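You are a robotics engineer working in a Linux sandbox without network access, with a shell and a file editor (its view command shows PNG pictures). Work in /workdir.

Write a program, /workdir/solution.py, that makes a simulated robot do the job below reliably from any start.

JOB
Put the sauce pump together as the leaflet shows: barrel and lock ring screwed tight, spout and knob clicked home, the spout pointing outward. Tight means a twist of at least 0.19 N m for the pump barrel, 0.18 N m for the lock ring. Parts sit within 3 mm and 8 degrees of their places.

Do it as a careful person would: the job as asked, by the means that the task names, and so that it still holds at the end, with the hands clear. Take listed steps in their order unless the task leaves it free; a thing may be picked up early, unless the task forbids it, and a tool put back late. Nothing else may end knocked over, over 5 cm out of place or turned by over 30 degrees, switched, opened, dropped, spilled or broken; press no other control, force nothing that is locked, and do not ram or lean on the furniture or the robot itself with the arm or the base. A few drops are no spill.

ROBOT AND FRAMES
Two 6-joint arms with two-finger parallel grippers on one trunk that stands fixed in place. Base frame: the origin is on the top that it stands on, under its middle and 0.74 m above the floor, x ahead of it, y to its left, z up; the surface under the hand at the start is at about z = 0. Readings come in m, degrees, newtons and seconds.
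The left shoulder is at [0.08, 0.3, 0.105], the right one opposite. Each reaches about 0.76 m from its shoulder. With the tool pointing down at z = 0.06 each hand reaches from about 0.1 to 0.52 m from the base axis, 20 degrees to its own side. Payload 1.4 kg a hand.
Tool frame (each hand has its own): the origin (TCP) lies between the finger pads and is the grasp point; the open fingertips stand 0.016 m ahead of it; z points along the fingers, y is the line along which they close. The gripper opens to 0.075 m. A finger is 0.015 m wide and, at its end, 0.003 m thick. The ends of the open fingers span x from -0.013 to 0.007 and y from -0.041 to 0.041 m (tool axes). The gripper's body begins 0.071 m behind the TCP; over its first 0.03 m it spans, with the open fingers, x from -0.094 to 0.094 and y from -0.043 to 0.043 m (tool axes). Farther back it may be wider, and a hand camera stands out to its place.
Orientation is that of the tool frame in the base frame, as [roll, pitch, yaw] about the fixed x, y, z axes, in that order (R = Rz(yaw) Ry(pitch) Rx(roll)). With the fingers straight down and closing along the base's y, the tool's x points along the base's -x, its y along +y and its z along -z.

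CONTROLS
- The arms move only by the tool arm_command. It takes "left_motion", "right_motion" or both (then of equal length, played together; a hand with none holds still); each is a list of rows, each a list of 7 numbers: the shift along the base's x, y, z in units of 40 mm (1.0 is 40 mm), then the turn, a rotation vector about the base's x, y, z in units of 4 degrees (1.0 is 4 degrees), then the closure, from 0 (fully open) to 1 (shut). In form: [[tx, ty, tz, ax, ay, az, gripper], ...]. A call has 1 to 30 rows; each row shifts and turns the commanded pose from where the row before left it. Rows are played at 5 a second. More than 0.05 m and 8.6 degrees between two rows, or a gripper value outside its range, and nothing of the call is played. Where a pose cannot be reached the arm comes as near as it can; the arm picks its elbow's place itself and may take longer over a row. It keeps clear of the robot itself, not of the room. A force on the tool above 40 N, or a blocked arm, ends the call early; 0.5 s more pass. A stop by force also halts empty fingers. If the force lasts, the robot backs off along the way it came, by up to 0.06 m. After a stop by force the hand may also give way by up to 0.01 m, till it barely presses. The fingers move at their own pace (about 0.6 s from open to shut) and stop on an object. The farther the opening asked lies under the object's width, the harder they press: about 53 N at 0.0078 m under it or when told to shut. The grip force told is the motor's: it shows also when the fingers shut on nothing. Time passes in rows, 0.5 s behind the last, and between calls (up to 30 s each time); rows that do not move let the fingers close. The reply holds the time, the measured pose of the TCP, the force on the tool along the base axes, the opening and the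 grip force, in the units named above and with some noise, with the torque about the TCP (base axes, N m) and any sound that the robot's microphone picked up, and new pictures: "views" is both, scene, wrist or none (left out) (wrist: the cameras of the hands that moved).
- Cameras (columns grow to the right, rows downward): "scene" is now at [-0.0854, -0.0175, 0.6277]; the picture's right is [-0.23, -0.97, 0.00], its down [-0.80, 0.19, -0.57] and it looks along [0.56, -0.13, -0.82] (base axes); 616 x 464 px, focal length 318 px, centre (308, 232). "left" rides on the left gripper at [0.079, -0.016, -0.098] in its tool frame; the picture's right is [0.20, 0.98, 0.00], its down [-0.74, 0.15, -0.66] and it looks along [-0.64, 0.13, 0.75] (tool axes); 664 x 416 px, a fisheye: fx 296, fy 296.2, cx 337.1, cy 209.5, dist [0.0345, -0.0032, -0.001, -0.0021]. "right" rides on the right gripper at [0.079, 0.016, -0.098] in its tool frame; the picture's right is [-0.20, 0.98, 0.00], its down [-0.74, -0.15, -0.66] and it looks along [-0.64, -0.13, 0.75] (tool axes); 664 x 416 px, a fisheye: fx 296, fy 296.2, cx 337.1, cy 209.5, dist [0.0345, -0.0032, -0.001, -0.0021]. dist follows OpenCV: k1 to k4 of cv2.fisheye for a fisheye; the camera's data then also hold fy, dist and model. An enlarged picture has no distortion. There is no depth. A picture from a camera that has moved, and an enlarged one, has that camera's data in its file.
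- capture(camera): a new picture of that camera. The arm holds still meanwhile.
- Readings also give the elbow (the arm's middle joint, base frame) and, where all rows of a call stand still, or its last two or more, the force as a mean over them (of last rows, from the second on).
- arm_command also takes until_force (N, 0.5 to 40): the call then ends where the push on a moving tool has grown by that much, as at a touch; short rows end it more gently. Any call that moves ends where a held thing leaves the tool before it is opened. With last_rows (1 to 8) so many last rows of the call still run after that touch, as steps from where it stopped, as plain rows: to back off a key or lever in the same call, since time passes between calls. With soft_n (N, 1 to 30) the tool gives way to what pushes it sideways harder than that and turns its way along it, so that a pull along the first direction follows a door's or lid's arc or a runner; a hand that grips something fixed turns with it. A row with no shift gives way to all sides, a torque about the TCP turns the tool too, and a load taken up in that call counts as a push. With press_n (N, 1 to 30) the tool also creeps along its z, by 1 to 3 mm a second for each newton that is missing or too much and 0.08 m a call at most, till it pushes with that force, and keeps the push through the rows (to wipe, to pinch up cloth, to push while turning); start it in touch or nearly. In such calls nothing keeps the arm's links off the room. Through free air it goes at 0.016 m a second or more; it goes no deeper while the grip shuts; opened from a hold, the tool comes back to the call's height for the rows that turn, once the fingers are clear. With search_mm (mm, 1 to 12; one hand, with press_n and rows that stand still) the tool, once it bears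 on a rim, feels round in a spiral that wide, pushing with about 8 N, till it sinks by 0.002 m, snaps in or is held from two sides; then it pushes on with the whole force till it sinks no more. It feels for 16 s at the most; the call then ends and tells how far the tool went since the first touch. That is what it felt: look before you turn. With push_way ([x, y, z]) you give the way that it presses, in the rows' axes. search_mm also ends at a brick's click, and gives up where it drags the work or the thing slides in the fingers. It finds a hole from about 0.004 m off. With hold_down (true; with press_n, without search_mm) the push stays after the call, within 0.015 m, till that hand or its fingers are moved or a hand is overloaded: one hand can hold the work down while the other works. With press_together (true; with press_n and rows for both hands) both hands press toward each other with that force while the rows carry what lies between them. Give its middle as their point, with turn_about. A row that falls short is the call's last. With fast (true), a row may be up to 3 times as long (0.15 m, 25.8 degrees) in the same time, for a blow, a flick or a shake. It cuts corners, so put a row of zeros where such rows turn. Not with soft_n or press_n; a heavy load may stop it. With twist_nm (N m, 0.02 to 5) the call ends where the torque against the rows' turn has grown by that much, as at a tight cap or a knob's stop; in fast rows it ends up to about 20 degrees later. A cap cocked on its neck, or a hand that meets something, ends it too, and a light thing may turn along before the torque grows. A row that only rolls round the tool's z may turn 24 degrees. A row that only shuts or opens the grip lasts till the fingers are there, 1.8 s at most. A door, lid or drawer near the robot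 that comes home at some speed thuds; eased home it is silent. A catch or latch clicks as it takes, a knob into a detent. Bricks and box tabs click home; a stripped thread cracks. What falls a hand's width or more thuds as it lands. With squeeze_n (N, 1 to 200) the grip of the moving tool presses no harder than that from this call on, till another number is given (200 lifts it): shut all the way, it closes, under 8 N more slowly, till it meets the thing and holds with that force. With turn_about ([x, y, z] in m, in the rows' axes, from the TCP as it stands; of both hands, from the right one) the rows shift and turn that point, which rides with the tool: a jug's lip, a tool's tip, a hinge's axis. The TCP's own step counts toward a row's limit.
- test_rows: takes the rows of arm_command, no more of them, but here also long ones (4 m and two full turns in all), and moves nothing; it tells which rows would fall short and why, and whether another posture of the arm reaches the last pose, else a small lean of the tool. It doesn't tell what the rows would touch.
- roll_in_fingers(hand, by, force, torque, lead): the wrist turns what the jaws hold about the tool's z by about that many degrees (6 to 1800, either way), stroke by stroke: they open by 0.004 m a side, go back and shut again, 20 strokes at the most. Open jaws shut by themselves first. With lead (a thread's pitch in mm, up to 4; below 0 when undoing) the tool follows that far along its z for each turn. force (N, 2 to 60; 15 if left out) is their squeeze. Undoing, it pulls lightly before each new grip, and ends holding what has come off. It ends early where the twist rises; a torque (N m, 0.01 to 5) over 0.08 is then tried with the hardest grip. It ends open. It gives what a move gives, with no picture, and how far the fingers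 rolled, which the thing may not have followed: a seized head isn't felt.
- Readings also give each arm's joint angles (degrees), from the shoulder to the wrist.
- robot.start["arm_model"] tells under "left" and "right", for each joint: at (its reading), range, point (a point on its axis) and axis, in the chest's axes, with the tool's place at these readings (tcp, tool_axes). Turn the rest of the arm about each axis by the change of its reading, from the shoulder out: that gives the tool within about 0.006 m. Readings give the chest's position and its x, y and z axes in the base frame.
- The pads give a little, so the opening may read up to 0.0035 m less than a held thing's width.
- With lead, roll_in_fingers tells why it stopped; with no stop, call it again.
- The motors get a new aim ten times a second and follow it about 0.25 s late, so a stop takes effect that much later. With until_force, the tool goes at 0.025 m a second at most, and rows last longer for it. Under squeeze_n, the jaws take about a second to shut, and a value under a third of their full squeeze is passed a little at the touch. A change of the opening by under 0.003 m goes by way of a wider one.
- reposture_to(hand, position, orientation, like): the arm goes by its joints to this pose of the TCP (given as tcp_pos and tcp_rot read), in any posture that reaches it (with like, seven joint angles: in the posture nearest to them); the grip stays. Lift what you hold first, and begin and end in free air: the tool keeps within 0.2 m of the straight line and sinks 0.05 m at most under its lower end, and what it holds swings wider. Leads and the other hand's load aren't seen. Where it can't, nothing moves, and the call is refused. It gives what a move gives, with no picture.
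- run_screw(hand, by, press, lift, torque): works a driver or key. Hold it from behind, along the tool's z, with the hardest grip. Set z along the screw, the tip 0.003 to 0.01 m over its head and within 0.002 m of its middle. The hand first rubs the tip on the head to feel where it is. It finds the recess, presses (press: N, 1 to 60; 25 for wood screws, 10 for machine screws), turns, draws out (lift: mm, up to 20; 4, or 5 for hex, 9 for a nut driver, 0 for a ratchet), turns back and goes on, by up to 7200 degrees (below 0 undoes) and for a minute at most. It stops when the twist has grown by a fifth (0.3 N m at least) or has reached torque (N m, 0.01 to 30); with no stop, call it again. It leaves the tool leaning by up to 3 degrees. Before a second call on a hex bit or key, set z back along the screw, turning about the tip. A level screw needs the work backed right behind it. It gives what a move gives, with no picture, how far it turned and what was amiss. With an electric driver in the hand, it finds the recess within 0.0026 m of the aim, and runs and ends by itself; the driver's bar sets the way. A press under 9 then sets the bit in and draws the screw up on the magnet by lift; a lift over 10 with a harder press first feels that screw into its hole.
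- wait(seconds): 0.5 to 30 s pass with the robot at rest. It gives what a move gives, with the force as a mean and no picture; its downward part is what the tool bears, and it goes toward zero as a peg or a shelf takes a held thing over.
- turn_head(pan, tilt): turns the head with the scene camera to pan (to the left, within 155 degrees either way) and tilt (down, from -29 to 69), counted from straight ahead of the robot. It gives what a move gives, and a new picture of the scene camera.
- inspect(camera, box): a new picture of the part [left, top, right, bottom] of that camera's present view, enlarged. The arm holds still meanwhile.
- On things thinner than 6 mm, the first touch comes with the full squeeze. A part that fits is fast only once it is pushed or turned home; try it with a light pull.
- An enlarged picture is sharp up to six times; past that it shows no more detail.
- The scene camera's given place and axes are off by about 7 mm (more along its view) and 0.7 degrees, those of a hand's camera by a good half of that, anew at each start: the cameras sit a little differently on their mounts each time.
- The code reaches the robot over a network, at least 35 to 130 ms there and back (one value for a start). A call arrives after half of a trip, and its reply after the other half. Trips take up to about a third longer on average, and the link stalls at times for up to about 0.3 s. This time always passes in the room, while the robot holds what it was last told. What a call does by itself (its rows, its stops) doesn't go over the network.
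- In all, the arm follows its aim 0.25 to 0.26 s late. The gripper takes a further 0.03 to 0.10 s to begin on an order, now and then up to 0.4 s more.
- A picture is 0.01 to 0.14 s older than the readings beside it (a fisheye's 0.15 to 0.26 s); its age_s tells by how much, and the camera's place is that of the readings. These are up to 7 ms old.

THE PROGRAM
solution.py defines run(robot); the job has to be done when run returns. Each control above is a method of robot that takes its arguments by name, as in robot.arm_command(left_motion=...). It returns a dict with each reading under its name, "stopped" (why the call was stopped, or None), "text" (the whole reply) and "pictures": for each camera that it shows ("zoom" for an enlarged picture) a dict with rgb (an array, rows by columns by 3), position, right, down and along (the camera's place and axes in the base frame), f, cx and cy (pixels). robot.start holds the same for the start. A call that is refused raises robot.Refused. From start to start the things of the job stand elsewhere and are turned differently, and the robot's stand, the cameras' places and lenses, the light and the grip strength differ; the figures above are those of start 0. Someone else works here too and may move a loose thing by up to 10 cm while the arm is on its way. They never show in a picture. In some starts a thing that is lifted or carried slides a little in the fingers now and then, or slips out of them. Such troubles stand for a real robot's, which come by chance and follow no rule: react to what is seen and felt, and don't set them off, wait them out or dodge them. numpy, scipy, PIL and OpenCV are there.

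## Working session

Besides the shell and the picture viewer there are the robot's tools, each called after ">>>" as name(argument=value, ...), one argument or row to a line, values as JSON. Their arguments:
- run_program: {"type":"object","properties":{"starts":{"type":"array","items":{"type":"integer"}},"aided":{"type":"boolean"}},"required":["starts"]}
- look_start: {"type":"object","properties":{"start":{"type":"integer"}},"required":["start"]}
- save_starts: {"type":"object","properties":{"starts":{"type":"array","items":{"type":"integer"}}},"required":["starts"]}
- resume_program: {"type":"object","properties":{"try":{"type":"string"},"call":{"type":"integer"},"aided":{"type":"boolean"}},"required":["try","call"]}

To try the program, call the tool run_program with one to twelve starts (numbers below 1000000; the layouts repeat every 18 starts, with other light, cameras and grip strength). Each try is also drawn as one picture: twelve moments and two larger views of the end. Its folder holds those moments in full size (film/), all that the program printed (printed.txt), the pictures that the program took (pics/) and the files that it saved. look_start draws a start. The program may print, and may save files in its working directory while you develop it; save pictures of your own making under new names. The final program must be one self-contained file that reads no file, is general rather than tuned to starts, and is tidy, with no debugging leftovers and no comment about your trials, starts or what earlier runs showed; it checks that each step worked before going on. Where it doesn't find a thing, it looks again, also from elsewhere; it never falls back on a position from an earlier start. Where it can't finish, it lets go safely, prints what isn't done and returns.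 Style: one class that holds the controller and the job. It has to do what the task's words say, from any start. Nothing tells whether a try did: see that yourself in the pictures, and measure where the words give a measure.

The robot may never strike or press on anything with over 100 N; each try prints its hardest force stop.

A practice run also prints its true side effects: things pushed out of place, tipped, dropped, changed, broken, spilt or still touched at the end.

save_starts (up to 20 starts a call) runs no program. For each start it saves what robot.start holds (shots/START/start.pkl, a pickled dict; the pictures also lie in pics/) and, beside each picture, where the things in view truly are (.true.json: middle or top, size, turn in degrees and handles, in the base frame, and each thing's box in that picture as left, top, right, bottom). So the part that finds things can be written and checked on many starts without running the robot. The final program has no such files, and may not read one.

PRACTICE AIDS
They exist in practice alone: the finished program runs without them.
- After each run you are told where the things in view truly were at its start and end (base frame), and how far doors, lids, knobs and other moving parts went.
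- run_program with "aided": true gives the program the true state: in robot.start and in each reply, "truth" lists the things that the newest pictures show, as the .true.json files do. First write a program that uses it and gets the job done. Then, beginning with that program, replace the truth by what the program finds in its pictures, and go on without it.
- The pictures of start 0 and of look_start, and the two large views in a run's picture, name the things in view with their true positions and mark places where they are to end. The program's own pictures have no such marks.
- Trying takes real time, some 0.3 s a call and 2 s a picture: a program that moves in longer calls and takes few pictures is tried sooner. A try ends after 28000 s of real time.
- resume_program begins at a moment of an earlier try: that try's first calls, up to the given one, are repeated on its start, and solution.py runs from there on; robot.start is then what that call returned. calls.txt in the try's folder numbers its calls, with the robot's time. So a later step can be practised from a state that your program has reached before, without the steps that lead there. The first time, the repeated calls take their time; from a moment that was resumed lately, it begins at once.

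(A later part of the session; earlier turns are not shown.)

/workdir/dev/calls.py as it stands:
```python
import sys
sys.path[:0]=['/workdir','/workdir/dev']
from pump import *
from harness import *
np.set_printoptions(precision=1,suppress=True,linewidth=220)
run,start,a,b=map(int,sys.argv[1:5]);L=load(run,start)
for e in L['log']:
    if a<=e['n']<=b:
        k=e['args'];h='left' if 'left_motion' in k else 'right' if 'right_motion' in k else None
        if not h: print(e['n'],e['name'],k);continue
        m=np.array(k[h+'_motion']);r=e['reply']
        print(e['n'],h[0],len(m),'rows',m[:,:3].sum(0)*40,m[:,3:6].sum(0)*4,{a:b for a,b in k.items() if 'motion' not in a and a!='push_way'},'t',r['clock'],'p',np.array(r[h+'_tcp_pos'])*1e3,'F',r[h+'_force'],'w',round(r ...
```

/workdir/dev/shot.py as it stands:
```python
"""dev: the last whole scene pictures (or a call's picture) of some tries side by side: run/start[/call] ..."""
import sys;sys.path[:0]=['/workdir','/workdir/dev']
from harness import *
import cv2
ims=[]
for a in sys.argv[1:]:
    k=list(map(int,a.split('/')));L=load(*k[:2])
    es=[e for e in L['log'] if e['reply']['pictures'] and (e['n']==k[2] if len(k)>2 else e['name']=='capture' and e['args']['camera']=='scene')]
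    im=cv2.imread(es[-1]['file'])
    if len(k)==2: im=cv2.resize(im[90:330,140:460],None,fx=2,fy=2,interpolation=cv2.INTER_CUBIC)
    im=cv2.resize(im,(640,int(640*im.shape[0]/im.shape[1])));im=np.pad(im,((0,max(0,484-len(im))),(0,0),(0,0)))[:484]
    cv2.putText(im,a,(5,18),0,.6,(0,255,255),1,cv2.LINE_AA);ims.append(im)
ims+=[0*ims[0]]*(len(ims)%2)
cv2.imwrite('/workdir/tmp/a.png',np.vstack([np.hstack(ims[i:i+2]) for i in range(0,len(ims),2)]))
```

>>> run_program(
  starts=[206,207,208,209,210,211],
  aided=true,
)

```text
start 206: the program ran to its end; ended at 2289 s after 1189 calls; force stops 2, the hardest at 40 N; side effects: none; picture: runs/041_start206/film.png
truly, at the start (base frame, m): valve foot middle [0.316, 0.172, 0.022], turned -11.0 degrees; large ball middle [0.398, -0.148, 0.01], turned -87.0 degrees; return spring middle [0.243, -0.121, 0.018], turned -59.0 degrees; plunger middle [0.307, 0.061, 0.05], turned -76.0 degrees; lid gasket middle [0.322, -0.121, 0.004], turned -34.0 degrees; pump lid middle [0.437, 0.024, 0.007], turned -101.0 degrees; portion collar middle [0.104, -0.038, 0.005], turned 57.0 degrees; portion collar middle [0.317, -0.32, 0.005], turned 115.0 degrees; pump barrel middle [0.154, 0.129, 0.05], turned 124.0 degrees; spout tube middle [0.435, -0.211, 0.068], turned 11.0 degrees; lock ring middle [0.412, -0.117, 0.009], turned 89.0 degrees; plunger knob middle [0.306, -0.033, 0.012], turned 157.0 degrees; drying block middle [0.356, -0.226, 0.017], turned -79.0 degrees; jet strainer middle [0.391, -0.453, 0.016], turned 90.0 degrees; jet strainer middle [0.347, -0.453, 0.016], turned 90.0 degrees; jet strainer middle [0.303, -0.453, 0.016], turned 90.0 degrees
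truly, at the end (base frame, m): valve foot middle [0.198, 0.009, 0.022], turned 96.0 degrees; small ball middle [0.194, 0.04, 0.025], turned -97.0 degrees; return spring middle [0.201, -0.017, 0.048], turned -32.0 degrees; plunger middle [0.201, -0.017, 0.116], turned -101.0 degrees; lid gasket middle [0.201, -0.018, 0.09], turned -9.0 degrees; pump lid middle [0.198, 0.008, 0.101], turned 96.0 degrees; portion collar middle [0.201, -0.017, 0.132], turned 35.0 degrees; portion collar middle [0.201, -0.017, 0.142], turned 166.0 degrees; pump barrel middle [0.201, -0.017, 0.068], turned 122.0 degrees; spout tube middle [0.19, 0.066, 0.097], turned 99.0 degrees; lock ring middle [0.201, -0.017, 0.117], turned 115.0 degrees; plunger knob middle [0.201, -0.017, 0.167], turned 126.0 degrees; jet strainer middle [0.259, -0.497, 0.016], turned 90.0 degrees; jet strainer middle [0.259, -0.453, 0.016], turned 90.0 degrees; spray header middle [0.305, -0.72, 0.02], turned -90.0 degrees; jet strainer middle [0.303, -0.497, 0.016], turned 90.0 degrees
Trouble: the barrel slipped out of the fingers.
Trouble: the spring slipped out of the fingers.
Trouble: the knob is not where it was.
Trouble: the ring is not where it was.
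Trouble: the plunger slipped out of the fingers.
Trouble: the lid slipped out of the fingers.
Trouble: the pump is not where it was.
Trouble: the left arm was stopped on its way: stopped in row 29 (left hand): the force on the tool passed its limit at 40 N (the readings are from after the stop); the commanded pose is now the measured one.
Trouble: the pump is not where it was.
Trouble: the left arm was stopped on its way: stopped in row 29 (left hand): the force on the tool passed its limit at 40 N (the readings are from after the stop); the commanded pose is now the measured one.
The pump is put together.
calls 1189 clock 2287.5 cpu 434

start 207: the program ran to its end; ended at 1999 s after 1051 calls; force stops 0; side effects: none; picture: runs/041_start207/film.png
truly, at the start (base frame, m): valve foot middle [0.232, 0.01, 0.022], turned 36.0 degrees; large ball middle [0.237, -0.431, 0.01], turned -101.0 degrees; return spring middle [0.083, -0.011, 0.018], turned 1.0 degrees; plunger middle [0.472, 0.21, 0.05], turned 70.0 degrees; lid gasket middle [0.409, 0.158, 0.004], turned -95.0 degrees; pump lid middle [0.377, -0.018, 0.007], turned -96.0 degrees; portion collar middle [0.378, -0.151, 0.005], turned -70.0 degrees; portion collar middle [0.23, -0.193, 0.005], turned 133.0 degrees; pump barrel middle [0.312, 0.223, 0.05], turned 123.0 degrees; spout tube middle [0.345, -0.256, 0.068], turned 14.0 degrees; lock ring middle [0.227, -0.123, 0.009], turned -22.0 degrees; plunger knob middle [0.289, -0.379, 0.012], turned 175.0 degrees; drying block middle [0.267, -0.276, 0.017], turned -76.0 degrees; jet strainer middle [0.341, -0.503, 0.016], turned 90.0 degrees; sauce pump leaflet middle [0.562, -0.106, 0.133], turned -91.0 degrees; jet strainer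 middle [0.297, -0.503, 0.016], turned 90.0 degrees
truly, at the end (base frame, m): valve foot middle [0.221, 0.031, 0.022], turned 88.0 degrees; small ball middle [0.222, 0.063, 0.025], turned 151.0 degrees; return spring middle [0.22, 0.005, 0.048], turned 103.0 degrees; lid gasket middle [0.221, 0.005, 0.09], turned -136.0 degrees; pump lid middle [0.221, 0.03, 0.101], turned 88.0 degrees; portion collar middle [0.221, 0.006, 0.142], turned -42.0 degrees; portion collar middle [0.22, 0.006, 0.132], turned 146.0 degrees; pump barrel middle [0.22, 0.005, 0.068], turned 75.0 degrees; spout tube middle [0.222, 0.089, 0.097], turned 90.0 degrees; lock ring middle [0.22, 0.005, 0.117], turned -48.0 degrees; plunger knob middle [0.22, 0.006, 0.167], turned -146.0 degrees; jet strainer middle [0.209, -0.547, 0.016], turned 90.0 degrees; jet strainer middle [0.209, -0.503, 0.016], turned 90.0 degrees; jet strainer middle [0.253, -0.547, 0.016], turned 90.0 degrees; jet strainer middle [0.253, -0.503, 0.016], turned 90.0 degrees; spray header middle [0.255, -0.77, 0.02], turned -90.0 degrees
Trouble: the spring slipped out of the fingers.
Trouble: something lies under the spring.
Trouble: something is in the way of the right hand.
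Trouble: the spout slipped out of the fingers.
Trouble: the second collar slipped out of the fingers.
Trouble: the knob slipped out of the fingers.
The pump is put together.
calls 1051 clock 1997.1 cpu 407

start 208: the program ran to its end; ended at 1691 s after 923 calls; force stops 0; side effects: none; picture: runs/041_start208/film.png
truly, at the start (base frame, m): valve foot middle [0.111, -0.109, 0.022], turned -86.0 degrees; large ball middle [0.435, -0.005, 0.01], turned 113.0 degrees; small ball middle [0.431, -0.221, 0.007], turned 66.0 degrees; return spring middle [0.263, 0.268, 0.018], turned 68.0 degrees; plunger middle [0.2, 0.259, 0.05], turned 79.0 degrees; lid gasket middle [0.212, -0.031, 0.004], turned -4.0 degrees; pump lid middle [0.336, 0.023, 0.007], turned -87.0 degrees; portion collar middle [0.179, -0.242, 0.005], turned 61.0 degrees; portion collar middle [0.431, -0.068, 0.005], turned -34.0 degrees; pump barrel middle [0.215, 0.077, 0.05], turned -91.0 degrees; spout tube middle [0.36, -0.155, 0.068], turned 0.0 degrees; lock ring middle [0.172, -0.338, 0.009], turned -6.0 degrees; plunger knob middle [0.344, -0.223, 0.012], turned -138.0 degrees; jet strainer middle [0.341, -0.403, 0.016], turned 90.0 degrees; jet strainer middle [0.297, -0.403, 0.016], turned 90.0 degrees; jet strainer middle [0.341, -0.447, 0.016], turned 90.0 degrees
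truly, at the end (base frame, m): valve foot middle [0.167, 0.088, 0.022], turned 70.0 degrees; small ball middle [0.178, 0.119, 0.025], turned 119.0 degrees; plunger middle [0.159, 0.063, 0.116], turned 1.0 degrees; lid gasket middle [0.158, 0.064, 0.09], turned -39.0 degrees; pump lid middle [0.166, 0.087, 0.101], turned 70.0 degrees; portion collar middle [0.159, 0.064, 0.132], turned 146.0 degrees; portion collar middle [0.159, 0.064, 0.142], turned -67.0 degrees; pump barrel middle [0.158, 0.064, 0.068], turned -100.0 degrees; spout tube middle [0.186, 0.143, 0.097], turned 71.0 degrees; lock ring middle [0.158, 0.064, 0.117], turned 85.0 degrees; plunger knob middle [0.159, 0.063, 0.167], turned -82.0 degrees; spray header middle [0.255, -0.67, 0.02], turned -90.0 degrees; jet strainer middle [0.209, -0.447, 0.016], turned 90.0 degrees; jet strainer middle [0.209, -0.403, 0.016], turned 90.0 degrees; jet strainer middle [0.253, -0.447, 0.016], turned 90.0 degrees; jet strainer middle [0.253, -0.403, 0.016], turned 90.0 degrees
Trouble: the gasket slipped out of the fingers.
Trouble: the spout slipped out of the fingers.
Trouble: the ring slipped out of the fingers.
Trouble: the second collar slipped out of the fingers.
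The pump is put together.
calls 923 clock 1689.4 cpu 279

start 209: the program ran to its end; ended at 1605 s after 783 calls; force stops 0; side effects: none; picture: runs/041_start209/film.png
truly, at the start (base frame, m): valve foot middle [0.278, 0.091, 0.022], turned -170.0 degrees; large ball middle [0.449, -0.283, 0.01], turned 88.0 degrees; small ball middle [0.13, -0.091, 0.007], turned 17.0 degrees; return spring middle [0.398, 0.106, 0.018], turned 173.0 degrees; plunger middle [0.148, 0.163, 0.05], turned 94.0 degrees; lid gasket middle [0.383, 0.205, 0.004], turned -76.0 degrees; pump lid middle [0.414, -0.063, 0.007], turned -105.0 degrees; portion collar middle [0.313, -0.135, 0.005], turned -88.0 degrees; pump barrel middle [0.505, 0.251, 0.05], turned 27.0 degrees; spout tube middle [0.4, -0.236, 0.068], turned -11.0 degrees; lock ring middle [0.276, -0.022, 0.009], turned -156.0 degrees; plunger knob middle [0.331, -0.318, 0.012], turned 163.0 degrees; drying block middle [0.321, -0.221, 0.017], turned -101.0 degrees; jet strainer middle [0.391, -0.453, 0.016], turned 90.0 degrees; jet strainer middle [0.347, -0.453, 0.016], turned 90.0 degrees; jet strainer middle [0.303, -0.453, 0.016], turned 90.0 degrees
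truly, at the end (base frame, m): valve foot middle [0.151, 0.009, 0.022], turned 110.0 degrees; small ball middle [0.14, 0.039, 0.025], turned 122.0 degrees; return spring middle [0.159, -0.015, 0.048], turned 138.0 degrees; plunger middle [0.16, -0.016, 0.116], turned 84.0 degrees; pump lid middle [0.151, 0.008, 0.101], turned 110.0 degrees; portion collar middle [0.157, -0.366, 0.005], turned -138.0 degrees; portion collar middle [0.313, -0.135, 0.005], turned -88.0 degrees; pump barrel middle [0.159, -0.016, 0.068], turned -42.0 degrees; spout tube middle [0.418, 0.02, 0.009], turned 54.0 degrees; lock ring middle [0.276, -0.022, 0.009], turned -156.0 degrees; plunger knob middle [0.247, -0.328, 0.012], turned 167.0 degrees; jet strainer middle [0.259, -0.497, 0.016], turned 90.0 degrees; jet strainer middle [0.259, -0.453, 0.016], turned 90.0 degrees; spray header middle [0.305, -0.72, 0.02], turned -90.0 degrees; jet strainer middle [0.303, -0.497, 0.016], turned 90.0 degrees; jet strainer middle [0.303, -0.453, 0.016], turned 90.0 degrees
Trouble: the small ball slipped out of the fingers.
Trouble: the gasket slipped out of the fingers.
Trouble: the spout slipped out of the fingers.
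Trouble: no hand gets at the spout.
Trouble: no hand gets at the spout.
Trouble: no hand gets at the spout.
Trouble: no hand gets at the spout.
Trouble: no hand gets at the spout.
Trouble: no hand gets at the spout.
Trouble: no hand gets at the spout.
Trouble: no hand gets at the spout.
Trouble: no hand gets at the spout.
Trouble: no hand gets at the spout.
Trouble: no hand gets at the spout.
Not done: fitting the spout, fitting the ring, fitting the collar, fitting the second collar, fitting the knob.
calls 783 clock 1254.2 cpu 970

start 210: the program ran to its end; ended at 1813 s after 906 calls; force stops 0; side effects: none; picture: runs/041_start210/film.png
truly, at the start (base frame, m): valve foot middle [0.332, 0.073, 0.022], turned 65.0 degrees; large ball middle [0.199, -0.173, 0.01], turned -25.0 degrees; return spring middle [0.199, -0.125, 0.018], turned 101.0 degrees; plunger middle [0.19, 0.375, 0.05], turned 118.0 degrees; lid gasket middle [0.346, 0.395, 0.004], turned 89.0 degrees; pump lid middle [0.174, 0.148, 0.007], turned -11.0 degrees; portion collar middle [0.245, -0.27, 0.005], turned -147.0 degrees; portion collar middle [0.196, 0.049, 0.005], turned 76.0 degrees; pump barrel middle [0.391, 0.206, 0.05], turned -31.0 degrees; spout tube middle [0.433, -0.065, 0.068], turned 1.0 degrees; lock ring middle [0.513, -0.19, 0.009], turned 99.0 degrees; plunger knob middle [0.121, 0.011, 0.012], turned -125.0 degrees; jet strainer middle [0.391, -0.353, 0.016], turned 90.0 degrees; jet strainer middle [0.347, -0.353, 0.016], turned 90.0 degrees; jet strainer middle [0.391, -0.397, 0.016], turned 90.0 degrees; jet strainer middle [0.303, -0.353, 0.016], turned 90.0 degrees
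truly, at the end (base frame, m): valve foot middle [0.268, 0.047, 0.022], turned 72.0 degrees; large ball middle [0.259, 0.022, 0.028], turned 80.0 degrees; small ball middle [0.277, 0.077, 0.025], turned -176.0 degrees; return spring middle [0.259, 0.022, 0.048], turned 108.0 degrees; plunger middle [0.26, 0.022, 0.116], turned -104.0 degrees; pump lid middle [0.268, 0.045, 0.101], turned 72.0 degrees; portion collar middle [0.245, -0.27, 0.005], turned -147.0 degrees; portion collar middle [0.331, 0.21, 0.005], turned 92.0 degrees; pump barrel middle [0.26, 0.022, 0.068], turned -63.0 degrees; spout tube middle [0.365, 0.059, 0.009], turned -31.0 degrees; lock ring middle [0.513, -0.19, 0.009], turned 99.0 degrees; plunger knob middle [0.121, 0.011, 0.012], turned -125.0 degrees; spray header middle [0.305, -0.62, 0.02], turned -90.0 degrees; jet strainer middle [0.259, -0.397, 0.016], turned 90.0 degrees
Trouble: the plunger slipped out of the fingers.
Trouble: the collar slipped out of the fingers.
Trouble: the gasket slipped out of the fingers.
Trouble: the ring is not where it was.
Trouble: the spout slipped out of the fingers.
Trouble: no hand gets at the spout.
Trouble: no hand gets at the spout.
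Trouble: no hand gets at the spout.
Trouble: no hand gets at the spout.
Trouble: no hand gets at the spout.
Trouble: no hand gets at the spout.
Trouble: no hand gets at the spout.
Trouble: no hand gets at the spout.
Trouble: no hand gets at the spout.
Trouble: no hand gets at the spout.
Trouble: something is in the way of the left hand.
Not done: fitting the spout, fitting the ring, fitting the collar, fitting the second collar, fitting the knob.
calls 906 clock 1813.2 cpu 1043

start 211: the program ran to its end; ended at 1931 s after 993 calls; force stops 0; side effects: none; picture: runs/041_start211/film.png
truly, at the start (base frame, m): valve foot middle [0.169, -0.191, 0.022], turned 110.0 degrees; large ball middle [0.336, -0.119, 0.01], turned 69.0 degrees; return spring middle [0.452, 0.201, 0.018], turned -145.0 degrees; plunger middle [0.355, 0.212, 0.05], turned 166.0 degrees; lid gasket middle [0.273, -0.094, 0.004], turned 81.0 degrees; pump lid middle [0.432, 0.037, 0.007], turned 123.0 degrees; portion collar middle [0.223, -0.311, 0.005], turned 40.0 degrees; portion collar middle [0.431, -0.317, 0.005], turned -123.0 degrees; pump barrel middle [0.138, 0.17, 0.05], turned -25.0 degrees; spout tube middle [0.406, -0.216, 0.068], turned -10.0 degrees; lock ring middle [0.427, -0.087, 0.009], turned 84.0 degrees; plunger knob middle [0.157, 0.019, 0.012], turned 162.0 degrees; drying block middle [0.327, -0.202, 0.017], turned -100.0 degrees; jet strainer middle [0.391, -0.453, 0.016], turned 90.0 degrees; jet strainer middle [0.347, -0.453, 0.016], turned 90.0 degrees; jet strainer middle [0.303, -0.453, 0.016], turned 90.0 degrees
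truly, at the end (base frame, m): valve foot middle [0.281, 0.023, 0.022], turned 88.0 degrees; small ball middle [0.283, 0.055, 0.025], turned 69.0 degrees; plunger middle [0.281, -0.003, 0.116], turned 130.0 degrees; lid gasket middle [0.28, -0.002, 0.09], turned 72.0 degrees; pump lid middle [0.282, 0.021, 0.101], turned 87.0 degrees; portion collar middle [0.223, -0.311, 0.005], turned 40.0 degrees; portion collar middle [0.431, -0.317, 0.005], turned -123.0 degrees; pump barrel middle [0.28, -0.003, 0.068], turned 74.0 degrees; spout tube middle [0.154, -0.12, 0.009], turned -172.0 degrees; lock ring middle [0.427, -0.087, 0.009], turned 84.0 degrees; plunger knob middle [0.157, 0.019, 0.012], turned 162.0 degrees; jet strainer middle [0.259, -0.497, 0.016], turned 90.0 degrees; jet strainer middle [0.259, -0.453, 0.016], turned 90.0 degrees; spray header middle [0.305, -0.72, 0.02], turned -90.0 degrees; jet strainer middle [0.303, -0.497, 0.016], turned 90.0 degrees; jet strainer middle [0.303, -0.453, 0.016], turned 90.0 degrees
Trouble: the foot slipped out of the fingers.
Trouble: the barrel slipped out of the fingers.
Trouble: the barrel does not rest where it was put.
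Trouble: the plunger slipped out of the fingers.
Trouble: the spout slipped out of the fingers.
Trouble: the pump is not where it was.
Trouble: the spout does not rest where it was put.
Trouble: something is in the way of the left hand.
Trouble: the spout is not where it was.
Trouble: no hand gets at the spout.
Trouble: no hand gets at the spout.
Trouble: no hand gets at the spout.
Trouble: no hand gets at the spout.
Trouble: no hand gets at the spout.
Trouble: no hand gets at the spout.
Trouble: no hand gets at the spout.
Not done: fitting the spout, fitting the ring, fitting the collar, fitting the second collar, fitting the knob.
calls 993 clock 1692.8 cpu 994
```

```bash
cd /workdir && grep -E "DROP|ONTO|TROUBLE|fallen|PICK|SETDOWN|BRING|SITS|  pump|force on the tool passed|LOOK" runs/041_start206/log.txt | cut -c1-190 | awk '/DROP lid/{f=1} f' | head -64
```

```text
[757] DROP lid from [473.03  27.56  59.16]
[759] TROUBLE the lid slipped out of the fingers ['install', 'insert', 'insert', 'hover_load', 'hover_load', 'hover', 'travel', 'play']
[777]   pump 0.73 at [201.68 -17.69   0.  ] 94.1 d [0.02 0.04 0.  ] w [ 0.    0.   -0.08]
[778]   pump 0.72 at [201.67 -17.7    0.  ] 94.1 d [-0.   -0.01  0.  ] w [ 0.    0.   -0.01]
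[778] PICK lid left tilt 15 merit 1.8 at [460.52  30.02]
[790] BRING merit 0.9 to [201.67 -17.7   94.  ] q [-66.57  10.03  93.07  61.39  15.14  46.69]
[794]   pump 0.00 at [201.67 -17.7    0.  ] 94.1 d [ 0. -0.  0.] w [0. 0. 0.]
[794]   pump 0.00 at [201.67 -17.7    0.  ] 94.1 d [ 0. -0.  0.] w [0. 0. 0.]
[794]   pump 0.00 at [207.26 -20.61   0.  ] 93.7 d [ 5.59 -2.92  0.  ] w [ 0.    0.   14.68]
[794]   pump 0.00 at [201.67 -17.7    0.  ] 109.1 d [ 0. -0.  0.] w [0. 0. 0.]
[794] TROUBLE the pump is not where it was ['install', 'insert', 'insert', 'put_in', 'align', '<lambda>', 'sight_seat', 'fit_pump', 'fit_pump']
[794] SETDOWN merit 1.8 to [455.92  28.25  -0.  ] tilt 15 q [-35.04  45.19  62.15  66.51 -11.27 -87.55]
[795]    ! {} ["left joints allow a turn about the tool's z of: [0.0, -30.0]", 'stops so far: 1, the hardest at 40 N', 'stopped in row 29 (left hand): the force on the tool passed its limit 
[795] TROUBLE in start_over the left arm was stopped on its way: stopped in row 29 (left hand): the force on the tool passed its limit at 40 N (the readings are from after the stop); the com
[795] SETDOWN merit 1.8 to [455.92  28.25  -0.  ] tilt 15 q [-35.04  45.19  62.15  66.51 -11.27 -87.55]
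[822]   pump 0.72 at [201.68 -17.7    0.  ] 94.1 d [0.04 0.04 0.  ] w [ 0.    0.   -0.05]
[823]   pump 0.72 at [201.67 -17.7    0.  ] 94.1 d [-0. -0.  0.] w [0. 0. 0.]
[823] PICK lid left tilt 15 merit 1.7 at [454.86  29.78]
[836] BRING merit -0.3 to [201.67 -17.7   94.  ] q [-66.57  10.03  93.07  61.39  15.14  46.68]
[840]   pump 0.00 at [201.67 -17.7    0.  ] 94.1 d [ 0.  0. -0.] w [0. 0. 0.]
[840]   pump 0.00 at [201.67 -17.7    0.  ] 94.1 d [ 0.  0. -0.] w [0. 0. 0.]
[840]   pump 0.00 at [203.48 -21.39  -0.  ] 93.5 d [ 1.8  -3.68 -0.  ] w [-0.    0.   14.42]
[840]   pump 0.00 at [201.67 -17.7    0.  ] 109.1 d [ 0. -0. -0.] w [0. 0. 0.]
[840] TROUBLE the pump is not where it was ['install', 'insert', 'insert', 'put_in', 'align', '<lambda>', 'sight_seat', 'fit_pump', 'fit_pump']
[840] SETDOWN merit 1.7 to [448.23  28.96  -0.  ] tilt 15 q [-35.54  43.56  64.98  65.83 -11.28 -89.5 ]
[841]    ! {} ["left joints allow a turn about the tool's z of: [0.0, -30.0]", 'stops so far: 2, the hardest at 40 N', 'stopped in row 29 (left hand): the force on the tool passed its limit 
[841] TROUBLE in start_over the left arm was stopped on its way: stopped in row 29 (left hand): the force on the tool passed its limit at 40 N (the readings are from after the stop); the com
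[841] SETDOWN merit 1.7 to [448.23  28.96  -0.  ] tilt 15 q [-35.54  43.56  64.98  65.83 -11.28 -89.5 ]
[866]   pump 0.72 at [201.67 -17.71   0.  ] 94.1 d [0.03 0.03 0.  ] w [ 0.    0.   -0.06]
[867]   pump 0.73 at [201.67 -17.71   0.  ] 94.0 d [-0.01  0.    0.  ] w [ 0.    0.   -0.01]
[867] PICK lid left tilt 20 merit 1.0 at [448.21  30.54]
[880] BRING merit -0.2 to [201.67 -17.71  94.  ] q [-65.14   4.95  99.55  53.37  15.25  32.41]
[884]   pump 0.71 at [199.73 -19.25   0.13] 94.0 d [-1.9  -1.55  0.13] w [ 0.    0.02 -0.  ]
[889]   pump 0.70 at [199.83 -19.77   0.42] 94.0 d [ 0.03 -0.62  0.42] w [ 0.04 -0.03 -0.03]
[896]   pump 0.70 at [200.53 -19.63   0.31] 94.1 d [ 0.73 -0.47  0.31] w [ 0.04 -0.03  0.01]
[906]   pump 0.76 at [201.91 -17.47   0.  ] 94.2 d [2.18 1.78 0.  ] w [0.   0.   0.18]
[906]   SITS lid True
[907] PICK spout right tilt 28 merit 3.0 at [ 407.58 -216.58]
[918] BRING merit 2.8 to [197.64  40.37  32.  ] q [ 60.92   5.18  98.59  53.06 -16.77 -29.77]
[921]   pump 0.83 at [199.99 -15.88   0.21] 94.4 d [-2.01  1.61  0.19] w [-0.02  0.04  0.17]
[926]   pump 0.84 at [199.73 -15.33   0.29] 94.6 d [-0.42  0.59  0.26] w [-0.04  0.04  0.22]
[937]   pump 0.73 at [201.94 -17.5    0.  ] 94.4 d [ 1.95 -1.62  0.  ] w [ 0.    0.   -0.01]
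[937]   SITS spout True
[938] PICK ring right tilt 20 merit 2.9 at [ 211.69 -179.61]
[951] BRING merit 2.4 to [201.94 -17.5  114.  ] q [ 60.06   1.05 101.2   60.7   -2.26  -4.32]
[954]   pump 0.77 at [201.35 -16.45   0.2 ] 94.3 d [-0.54  0.99  0.2 ] w [ 0.02  0.02 -0.05]
[959]   pump 0.74 at [201.61 -16.26   0.35] 94.3 d [-0.35  1.15  0.35] w [ 0.03 -0.01 -0.05]
[967]   pump 0.75 at [200.89 -16.18   0.28] 94.4 d [-0.99  1.24  0.28] w [0.03 0.03 0.04]
[978]   pump 0.63 at [199.46 -17.36   0.06] 94.6 d [-2.42  0.13  0.06] w [-0.    0.04  0.2 ]
[996]   pump 0.66 at [202.32 -16.96   0.27] 94.3 d [2.94 0.39 0.27] w [ 0.01  0.04 -0.27]
[1011]   pump 0.65 at [201.12 -17.16   0.27] 94.0 d [-1.13 -0.18  0.27] w [-0.01  0.03 -0.31]
[1026]   pump 0.64 at [202.76 -16.71   0.02] 94.3 d [0.44 0.29 0.02] w [-0.02 -0.   -0.04]
[1040]   pump 0.69 at [202.37 -16.42   0.35] 94.3 d [0.03 0.5  0.35] w [ 0.02 -0.01 -0.03]
[1054]   pump 0.66 at [201.34 -16.83   0.29] 94.0 d [-1.02  0.1   0.29] w [ 0.02 -0.02 -0.32]
[1068]   pump 0.66 at [202.86 -16.09   0.16] 94.2 d [0.5  0.89 0.16] w [-0.01 -0.02 -0.1 ]
[1082]   pump 0.72 at [199.62 -17.69   0.05] 96.5 d [-2.73 -0.64  0.05] w [-0.04  0.    2.19]
[1095]   pump 0.64 at [200.7  -17.19  -0.  ] 96.5 d [ 1.08  0.5  -0.  ] w [-0.    0.   -0.03]
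[1095]   SITS ring True
[1096] PICK collar right tilt 20 merit 3.0 at [360.62 -61.44]
[1109] BRING merit 2.1 to [200.7  -17.19 130.  ] q [61.19  0.94 97.85 64.4   2.54  8.89]
[1112]   pump 0.65 at [200.23 -16.18   0.21] 96.5 d [-0.49  0.88  0.21] w [ 0.05 -0.01  0.04]
[1117]   pump 0.65 at [201.18 -16.38   0.24] 96.4 d [0.45 0.67 0.24] w [ 0.05 -0.01 -0.07]
[1127]   pump 0.69 at [200.64 -17.17  -0.  ] 96.4 d [-0.06  0.03 -0.  ] w [-0.    0.   -0.03]
[1127]   SITS collar True
```

```bash
cd /workdir && python3 dev/calls.py 41 206 788 798 | cut -c1-270; python3 dev/shot.py 41/206/790 41/206/794 41/206/884 41/206; grep -n "^795\|^ 795" runs/041_start206/calls.txt | cut -c1-300; ls runs/041_start206/film
```

```text
788 l 2 rows [0. 0. 0.] [0. 0. 0.] {} t 1528.6 p [450.5  13.3  31.2] F [-1.6, 2.0, 0.8] w 49.0 q [35.1, 45.0, 0.0, 62.5, 66.1, 101.5, 87.7] None
789 l 4 rows [ 0.2  0.1 22.9] [ 0.  0. -0.] {} t 1530.0 p [450.6  13.1  54.4] F [-2.6, 2.1, -1.1] w 49.0 q [35.1, 44.9, 0.0, 57.3, 71.3, 101.5, 87.7] None
790 inspect {'camera': 'left', 'box': [124, 0, 446, 349]}
791 l 30 rows [-231.6  -60.9  177.9] [   6.3  -31.2 -152.5] {} t 1537.6 p [219.1 -47.7 231.9] F [-1.5, 0.0, -1.0] w 49.0 q [63.6, 19.1, 0.0, 57.2, 83.2, 76.8, -37.5] None
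792 l 5 rows [-27.3  20.3 -25.1] [  3.6  -0.2 -12.6] {} t 1539.1 p [191.1 -26.9 206.1] F [1.2, -2.0, 1.7] w 49.0 q [66.1, 13.6, 0.0, 69.9, 81.7, 74.6, -47.8] None
793 l 2 rows [0. 0. 0.] [0. 0. 0.] {} t 1540.1 p [191.1 -26.9 206. ] F [0.1, -1.5, 0.1] w 49.0 q [66.1, 13.6, 0.0, 69.9, 81.7, 74.6, -47.8] None
794 inspect {'camera': 'left', 'box': [124, 0, 445, 341]}
795 l 30 rows [297.2  15.1 -65.9] [-17.7  21.5 164.8] {} t 1548.2 p [525.7 -44.7 174.2] F [-26.5, 20.7, -20.5] w 49.0 q [35.6, 52.8, 0.0, 22.6, 72.7, 101.7, 85.3] stopped in row 29 (left hand): the force
796 l 10 rows [ -75.8   58.5 -120.2] [13.6 21.4  2.4] {} t 1552.2 p [453.2  10.1  14.7] F [4.5, -2.7, 13.8] w 49.0 q [34.9, 51.2, 0.0, 54.8, 71.1, 100.6, 87.2] None
797 l 1 rows [0. 0. 0.] [0. 0. 0.] {} t 1553.0 p [460.2   4.7  24. ] F [-1.2, 0.4, 21.3] w 49.0 q [35.0, 50.6, 0.0, 54.1, 69.9, 100.8, 87.3] None
798 inspect {'camera': 'left', 'box': [124, 0, 445, 342]}
795:795 1548.2 s arm_command
00_0s.png
01_86s.png
02_198s.png
03_425s.png
04_748s.png
05_973s.png
06_1243s.png
07_1482s.png
08_1748s.png
09_2007s.png
10_2181s.png
11_2289s.png
```

View /workdir/tmp/a.png

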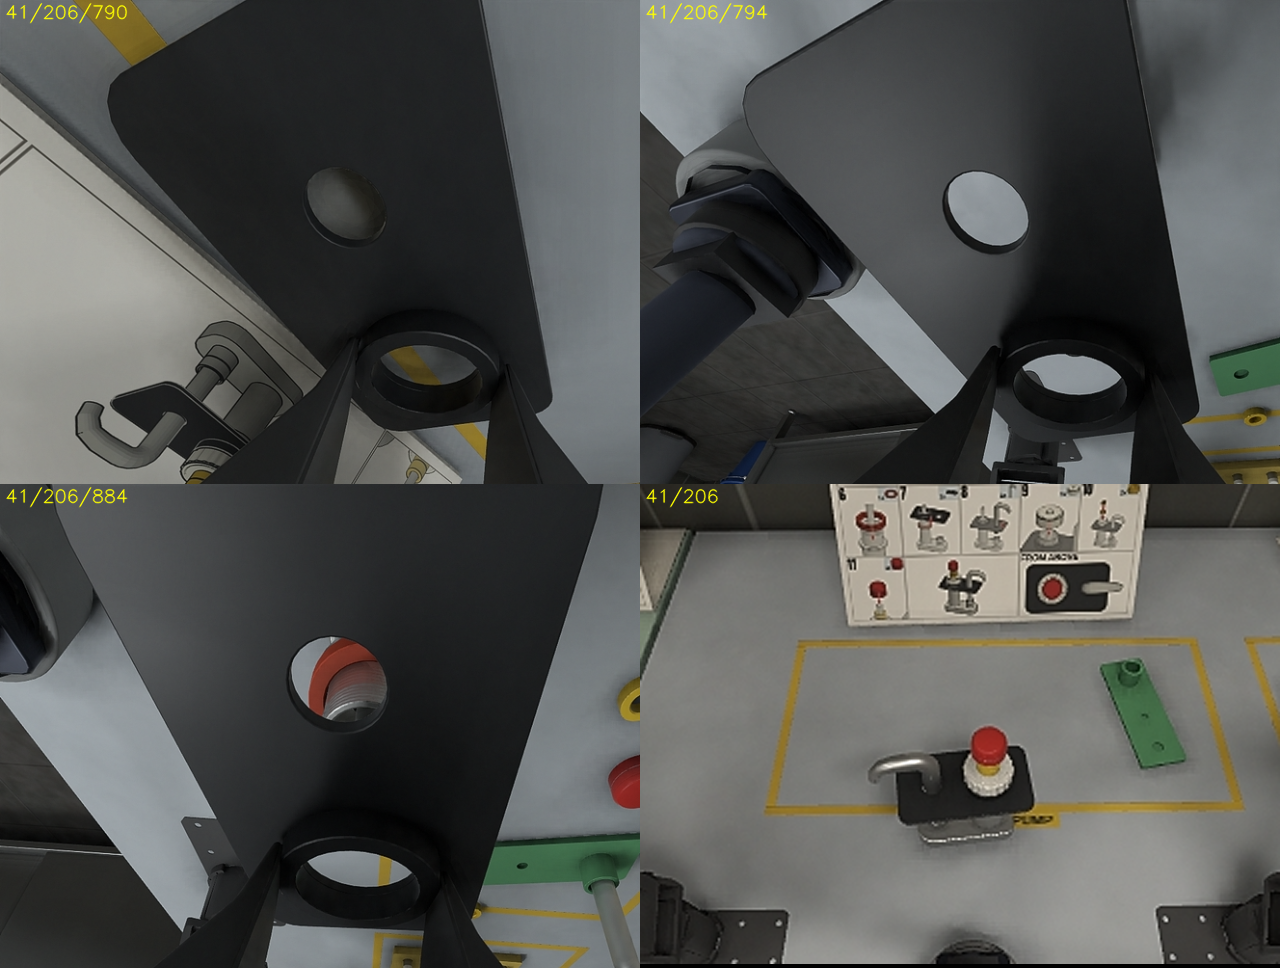

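```bash
cd /workdir && grep -E "DROP|ONTO|TROUBLE|fallen|PICK|SETDOWN|fit spring|!" runs/041_start207/log.txt | cut -c1-170 | awk '/DROP spring/{f=1} f' | head -32; echo; grep -E "DROP|ONTO|TROUBLE|fallen|PICK|SETDOWN|fit spout|fit barrel|LOWER spout" runs/041_start211/log.txt | cut -c1-170 | awk '/DROP barrel/{f=1} f' | grep -v "fit barrel 0.[5-9]" | head -62
```

```text
[343] DROP spring from [114.51 -14.71  63.15]
[345] TROUBLE the spring slipped out of the fingers ['install', 'insert', 'insert', 'hover_load', 'hover_load', 'hover', 'travel', 'play']
[361]   find spring fallen 0.44 [110.98 -28.74] -105 6.3s
[363] PICK spring right tilt 32 merit 2.6 at [110.98 -28.74]
[368]   fit spring 0.51 at [110.91 -26.57  13.87] d [-0.06  2.17  0.04] w [ 0.65  2.51 -0.11]
[375]   fit spring 0.70 at [111.17 -27.01  44.82] d [ 0.06  0.31 -0.02] w [ 0.55 -0.15 -0.02]
[375] SETDOWN merit 0.8 to [ 150. -120.    0.] tilt 58 q [117.19   0.03 153.17  48.99  53.83 -63.51]
[379]   fit spring 0.67 at [ 151.5  -117.56   62.08] d [0.79 0.14 0.03] w [ 0.21 -0.97 -0.02]
[388]   fit spring 0.67 at [ 151.98 -117.77   61.8 ] d [0.27 0.01 0.1 ] w [ 0.1  -0.64 -0.01]
[388] TROUBLE something lies under the spring ['install', 'insert', 'insert', 'fetch', 'set_aside', 'carry', 'set_down', 'set_down', 'touch_down']
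[388] SETDOWN merit 2.6 to [110.91 -26.57  13.87] tilt 32 q [ 79.25 -21.04 148.72  21.15   0.36   5.01]
[392]   fit spring 0.71 at [110.55 -25.12  45.4 ] d [0.09 0.1  1.05] w [ 1.66 -0.44 -0.05]
[398]   fit spring 0.53 at [112.52 -27.95  13.8 ] d [ 1.61 -1.38 -0.07] w [2.31 8.59 0.43]
[413]   find spring fallen 0.42 [113.41 -28.38] -105 6.2s
[415] PICK spring right tilt 40 merit 1.4 at [113.41 -28.38]
[420]   fit spring 0.60 at [113.21 -26.51  13.9 ] d [-0.2   1.86  0.07] w [-2.03 -7.34 -0.1 ]
[427] TROUBLE something is in the way of the right hand ['install', 'insert', 'insert', 'fetch', 'set_aside', 'carry', 'pick', 'pick', 'reach']
[443]   find spring fallen 0.42 [113.37 -28.36] -105 6.6s
[445] PICK spring right tilt 24 merit 0.5 at [113.37 -28.36]
[450]   fit spring 0.43 at [112.35 -27.72  13.85] d [-1.02  0.64  0.02] w [-0.78 -2.68 -0.21]
[457]   fit spring 0.66 at [112.11 -27.2   47.09] d [0.28 0.74 1.7 ] w [ 0.45 -0.13 -0.05]
[457] SETDOWN merit 1.3 to [ 150. -120.    0.] tilt 66 q [116.69  13.39 144.88  61.36  56.68 -45.7 ]
[461]   fit spring 0.60 at [ 147.08 -120.9    71.64] d [-0.15 -0.1   0.32] w [-0.05  0.4   0.01]
[468]   fit spring 0.61 at [ 151.29 -120.35   -0.  ] d [ 1.29 -0.35 -0.  ] w [-0.    0.    1.67]
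[468] PICK spring left tilt 30 merit 3.0 at [ 151.29 -120.35]
[476]   fit spring 0.58 at [ 152.11 -118.33   -0.  ] d [ 0.82  2.02 -0.  ] w [ 0.    0.   26.18]
[484]   fit spring 0.63 at [ 151.9  -118.6    31.28] d [-0.03 -0.41  0.01] w [-0.42 -0.07 -0.  ]
[487]   fit spring 0.58 at [219.46   0.62 136.48] d [-0.28  0.35  0.29] w [ 0.28  0.18 -0.  ]
[492]   fit spring 0.58 at [219.68   0.41 121.25] d [-0.08  0.1   0.05] w [-0.08 -0.02  0.  ]
[510] PICK plunger left tilt 20 merit 3.0 at [471.28 209.62]
[542] PICK gasket left tilt 20 merit 3.0 at [408.64 158.41]
[568]    ! {'until_force': 6} ["left joints allow a turn about the tool's z of: [120.0, -120.0]", "stopped in row 20 (left hand): the force on the tool changed by as much

[250] DROP barrel from [204.95 109.48  63.22]
[252] TROUBLE the barrel slipped out of the fingers ['install', 'insert', 'insert', 'hover_load', 'hover_load', 'hover', 'travel', 'play']
[268]   fit spout 0.75 at [ 378.04 -211.34    3.99] d [ 0.18  0.12 -0.01] w [-0.09  0.14 -0.21]
[268]   fit spout 0.69 at [ 379.84 -212.1     4.  ] d [ 0.1  -0.03 -0.  ] w [-0.51  0.34  2.8 ]
[268]   find barrel fallen 0.52 [183.33 102.06] -168 28.2s
[269] PICK foot left tilt 0 merit 2.3 at [260.42  60.62]
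[282] SETDOWN merit 2.6 to [280.   0.   0.] tilt 0 q [-53.43  30.21  90.29  63.54  -1.18  35.09]
[295] PICK barrel left tilt 0 merit 2.1 at [183.33 102.06]
[307] SETDOWN merit 2.8 to [255.96 159.99  19.48] tilt 0 q [-33.58   0.62 126.76  57.16  -1.14 -47.31]
[317] PICK barrel left tilt 32 merit 1.7 at [254.83 160.38]
[329] SETDOWN merit 2.8 to [270. 180.   0.] tilt 53 q [-25.66 -44.72 154.28  21.51   2.4    0.32]
[341]   fit barrel 0.25 at [265.87 181.3   -0.  ] d [-4.13  1.3  -0.  ] w [-0. -0. -0.]
[341] TROUBLE the barrel does not rest where it was put ['install', 'insert', 'insert', 'fetch', 'set_aside', 'carry', 'set_down', 'set_down']
[356]   fit spout 0.74 at [ 378.01 -211.32    3.98] d [ 0.14  0.12 -0.02] w [-0.11  0.1  -0.28]
[356]   fit spout 0.68 at [ 379.87 -212.08    4.  ] d [ 0.13 -0.01 -0.  ] w [-0.45  0.34  2.72]
[358] PICK barrel left tilt 30 merit 2.9 at [271.27 179.74]
[495] PICK spring left tilt 20 merit 2.8 at [450.24 200.03]
[533] PICK plunger left tilt 30 merit 3.0 at [355.25 211.79]
[547] DROP plunger from [353.65 189.9  117.58]
[549] TROUBLE the plunger slipped out of the fingers ['install', 'insert', 'insert', 'hover_load', 'hover_load', 'hover', 'travel', 'play']
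[565]   fit spout 0.74 at [ 378.01 -211.33    3.98] d [ 0.15  0.12 -0.02] w [-0.12  0.1  -0.3 ]
[565]   fit spout 0.68 at [ 379.84 -212.1     4.  ] d [ 0.1  -0.02 -0.  ] w [-0.51  0.33  2.67]
[565]   find plunger fallen 0.66 [371.49 178.51] -33 22.8s
[567] PICK plunger left tilt 0 merit 2.5 at [371.49 178.51]
[580] SETDOWN merit 1.9 to [304.98 141.16  15.96] tilt 0 q [-17.25  15.13 112.72  56.76  -1.29 -75.92]
[590] PICK plunger left tilt 32 merit 2.0 at [303.88 142.86]
[601] SETDOWN merit 2.2 to [330. 150.   0.] tilt 64 q [ -7.46 -16.14 150.74  -0.93  44.83  28.06]
[613] PICK plunger right tilt 30 merit 2.2 at [331.91 149.67]
[647] PICK gasket right tilt 30 merit 2.9 at [272.59 -93.84]
[678] PICK lid right tilt 20 merit 2.8 at [445.05  16.42]
[717] PICK spout right tilt 28 merit 2.8 at [ 378.01 -211.33]
[722]   fit spout 0.76 at [ 377.68 -210.85    3.98] d [-0.33  0.48  0.  ] w [ 0.   -0.    0.02]
[729]   fit spout 0.71 at [ 376.76 -211.26   60.41] d [ 0.61 -0.85  0.81] w [-0.45 -0.26  0.02]
[730] DROP spout from [ 379.04 -211.16  118.83]
[732] TROUBLE the spout slipped out of the fingers ['install', 'insert', 'insert', 'hover_load', 'hover_load', 'hover', 'travel', 'play']
[748]   fit spout 0.74 at [ 378.47 -211.49    4.03] d [ 0.33 -0.01  0.03] w [-0.34  0.45  0.35]
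[748]   fit spout 0.67 at [ 380.06 -212.23    4.  ] d [ 0.05 -0.13 -0.  ] w [-0.9   0.5   3.08]
[750] PICK spout right tilt 28 merit 2.3 at [ 378.47 -211.49]
[755]   fit spout 0.73 at [ 378.19 -210.5     4.03] d [-0.28  0.99  0.  ] w [ 0.   -0.    0.16]
[762]   fit spout 0.51 at [ 395.11 -215.38   66.31] d [16.66 -4.78  5.47] w [ -3.23 -11.45   0.09]
[765]   fit spout 0.76 at [293.11  67.91 109.9 ] d [ 0.2  -3.02  0.23] w [-1.67 -0.12 -0.02]
[765] TROUBLE the pump is not where it was ['install', 'insert', 'insert', 'put_in', 'align', '<lambda>', 'sight_seat', 'fit_pump', 'fit_pump']
[765] SETDOWN merit 2.3 to [ 378.19 -210.5     4.03] tilt 28 q [ 17.98  -2.04 111.58  44.58  11.93  32.71]
[768]   fit spout 0.64 at [292.08  60.21 114.06] d [-0.45 -7.26  4.47] w [-5.46 -0.02 -0.06]
[770]   fit spout 0.71 at [292.35  64.57 114.38] d [0.42 4.74 0.22] w [ 2.45 -0.22  0.03]
[777]   fit spout 0.61 at [ 380.49 -210.17   26.53] d [ 2.18  1.96 -8.83] w [ 1.19 -1.28  0.26]
[781]   fit spout 0.65 at [ 379.7  -211.48   35.87] d [ 0.08 -0.02 -0.19] w [0.02 0.01 0.  ]
[786] LOWER spout True [ 1.78  1.19 -1.11]  p [ 380.74 -210.12  105.95] F [-0.02, -0.54, 0.17] M [-0.01, 0.02, 0.01] w 16.9
[789]   fit spout 0.08 at [ 389.45 -220.7     4.03] d [ 11.27 -10.2    0.  ] w [ 0.   0.  -1.7]
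[789] TROUBLE in start_over the spout does not rest where it was put ['start_over', 'clear_hands', 'set_down', 'set_down']
[804]   fit spout -0.05 at [ 313.33 -145.56    3.96] d [-0.25  0.2  -0.04] w [ -0.01   0.05 -13.66]
[804]   fit spout -0.01 at [ 314.23 -146.22    3.99] d [-0.03  0.1  -0.01] w [-0.01 -0.01 -3.86]
[804]   find spout fallen 0.58 [ 365.06 -215.83] -37 45.6s
[806] PICK spout right tilt 15 merit 1.4 at [ 365.06 -215.83]
[811]   fit spout 0.77 at [ 364.04 -215.81    9.77] d [-1.02  0.02  0.02] w [-0.23  0.15  0.14]
[818]   fit spout 0.65 at [ 363.83 -215.39   63.53] d [-0.99  0.77 -1.17] w [-0.76 -1.06 -0.  ]
[818] SETDOWN merit 2.2 to [ 189.18 -183.56    9.75] tilt 15 q [ 67.88  11.04 120.8   59.29   5.88 -22.21]
[821]   fit spout 0.81 at [ 189.76 -182.82   67.92] d [ 0.25 -0.22 -0.13] w [-0.13  0.    0.2 ]
[827]   fit spout 0.82 at [ 194.66 -183.17    9.38] d [ 5.48  0.38 -0.37] w [-0.33 -2.74  0.27]
[827] PICK spout left tilt 32 merit 0.7 at [ 194.66 -183.17]
[834]   fit spout 0.71 at [ 190.39 -180.35    9.28] d [-4.27  2.82 -0.1 ] w [ 0.16  0.17 -0.25]
[842]   fit spout 0.53 at [ 192.44 -182.1    64.02] d [ 0.94 -2.32 -0.77] w [0.69 3.46 0.31]
```

```bash
cd /workdir && python3 dev/shot.py 41/209 41/210 41/211; grep -E "fallen|PICK spout|TROUBLE some" runs/041_start209/log.txt | tail -2;  grep -E "fallen|PICK spout|TROUBLE some" runs/041_start210/log.txt | tail -5
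```

```text
[766]   find spout fallen 0.44 [ 226.97 -302.6 ] 90 47.4s
[781]   find spout fallen 0.44 [ 226.97 -302.61] 90 44.1s
[863]   find spout fallen 0.49 [375.21 -26.57] -179 42.5s
[878]   find spout fallen 0.48 [375.65 -26.56] -179 42.3s
[893]   find spout fallen 0.46 [481.81 -86.86] 90 47.2s
[895] PICK spout left tilt 32 merit -0.4 at [481.81 -86.86]
[903] TROUBLE something is in the way of the left hand ['install', 'insert', 'insert', 'fetch', 'set_aside', 'carry', 'pick', 'pick', 'reach']
```

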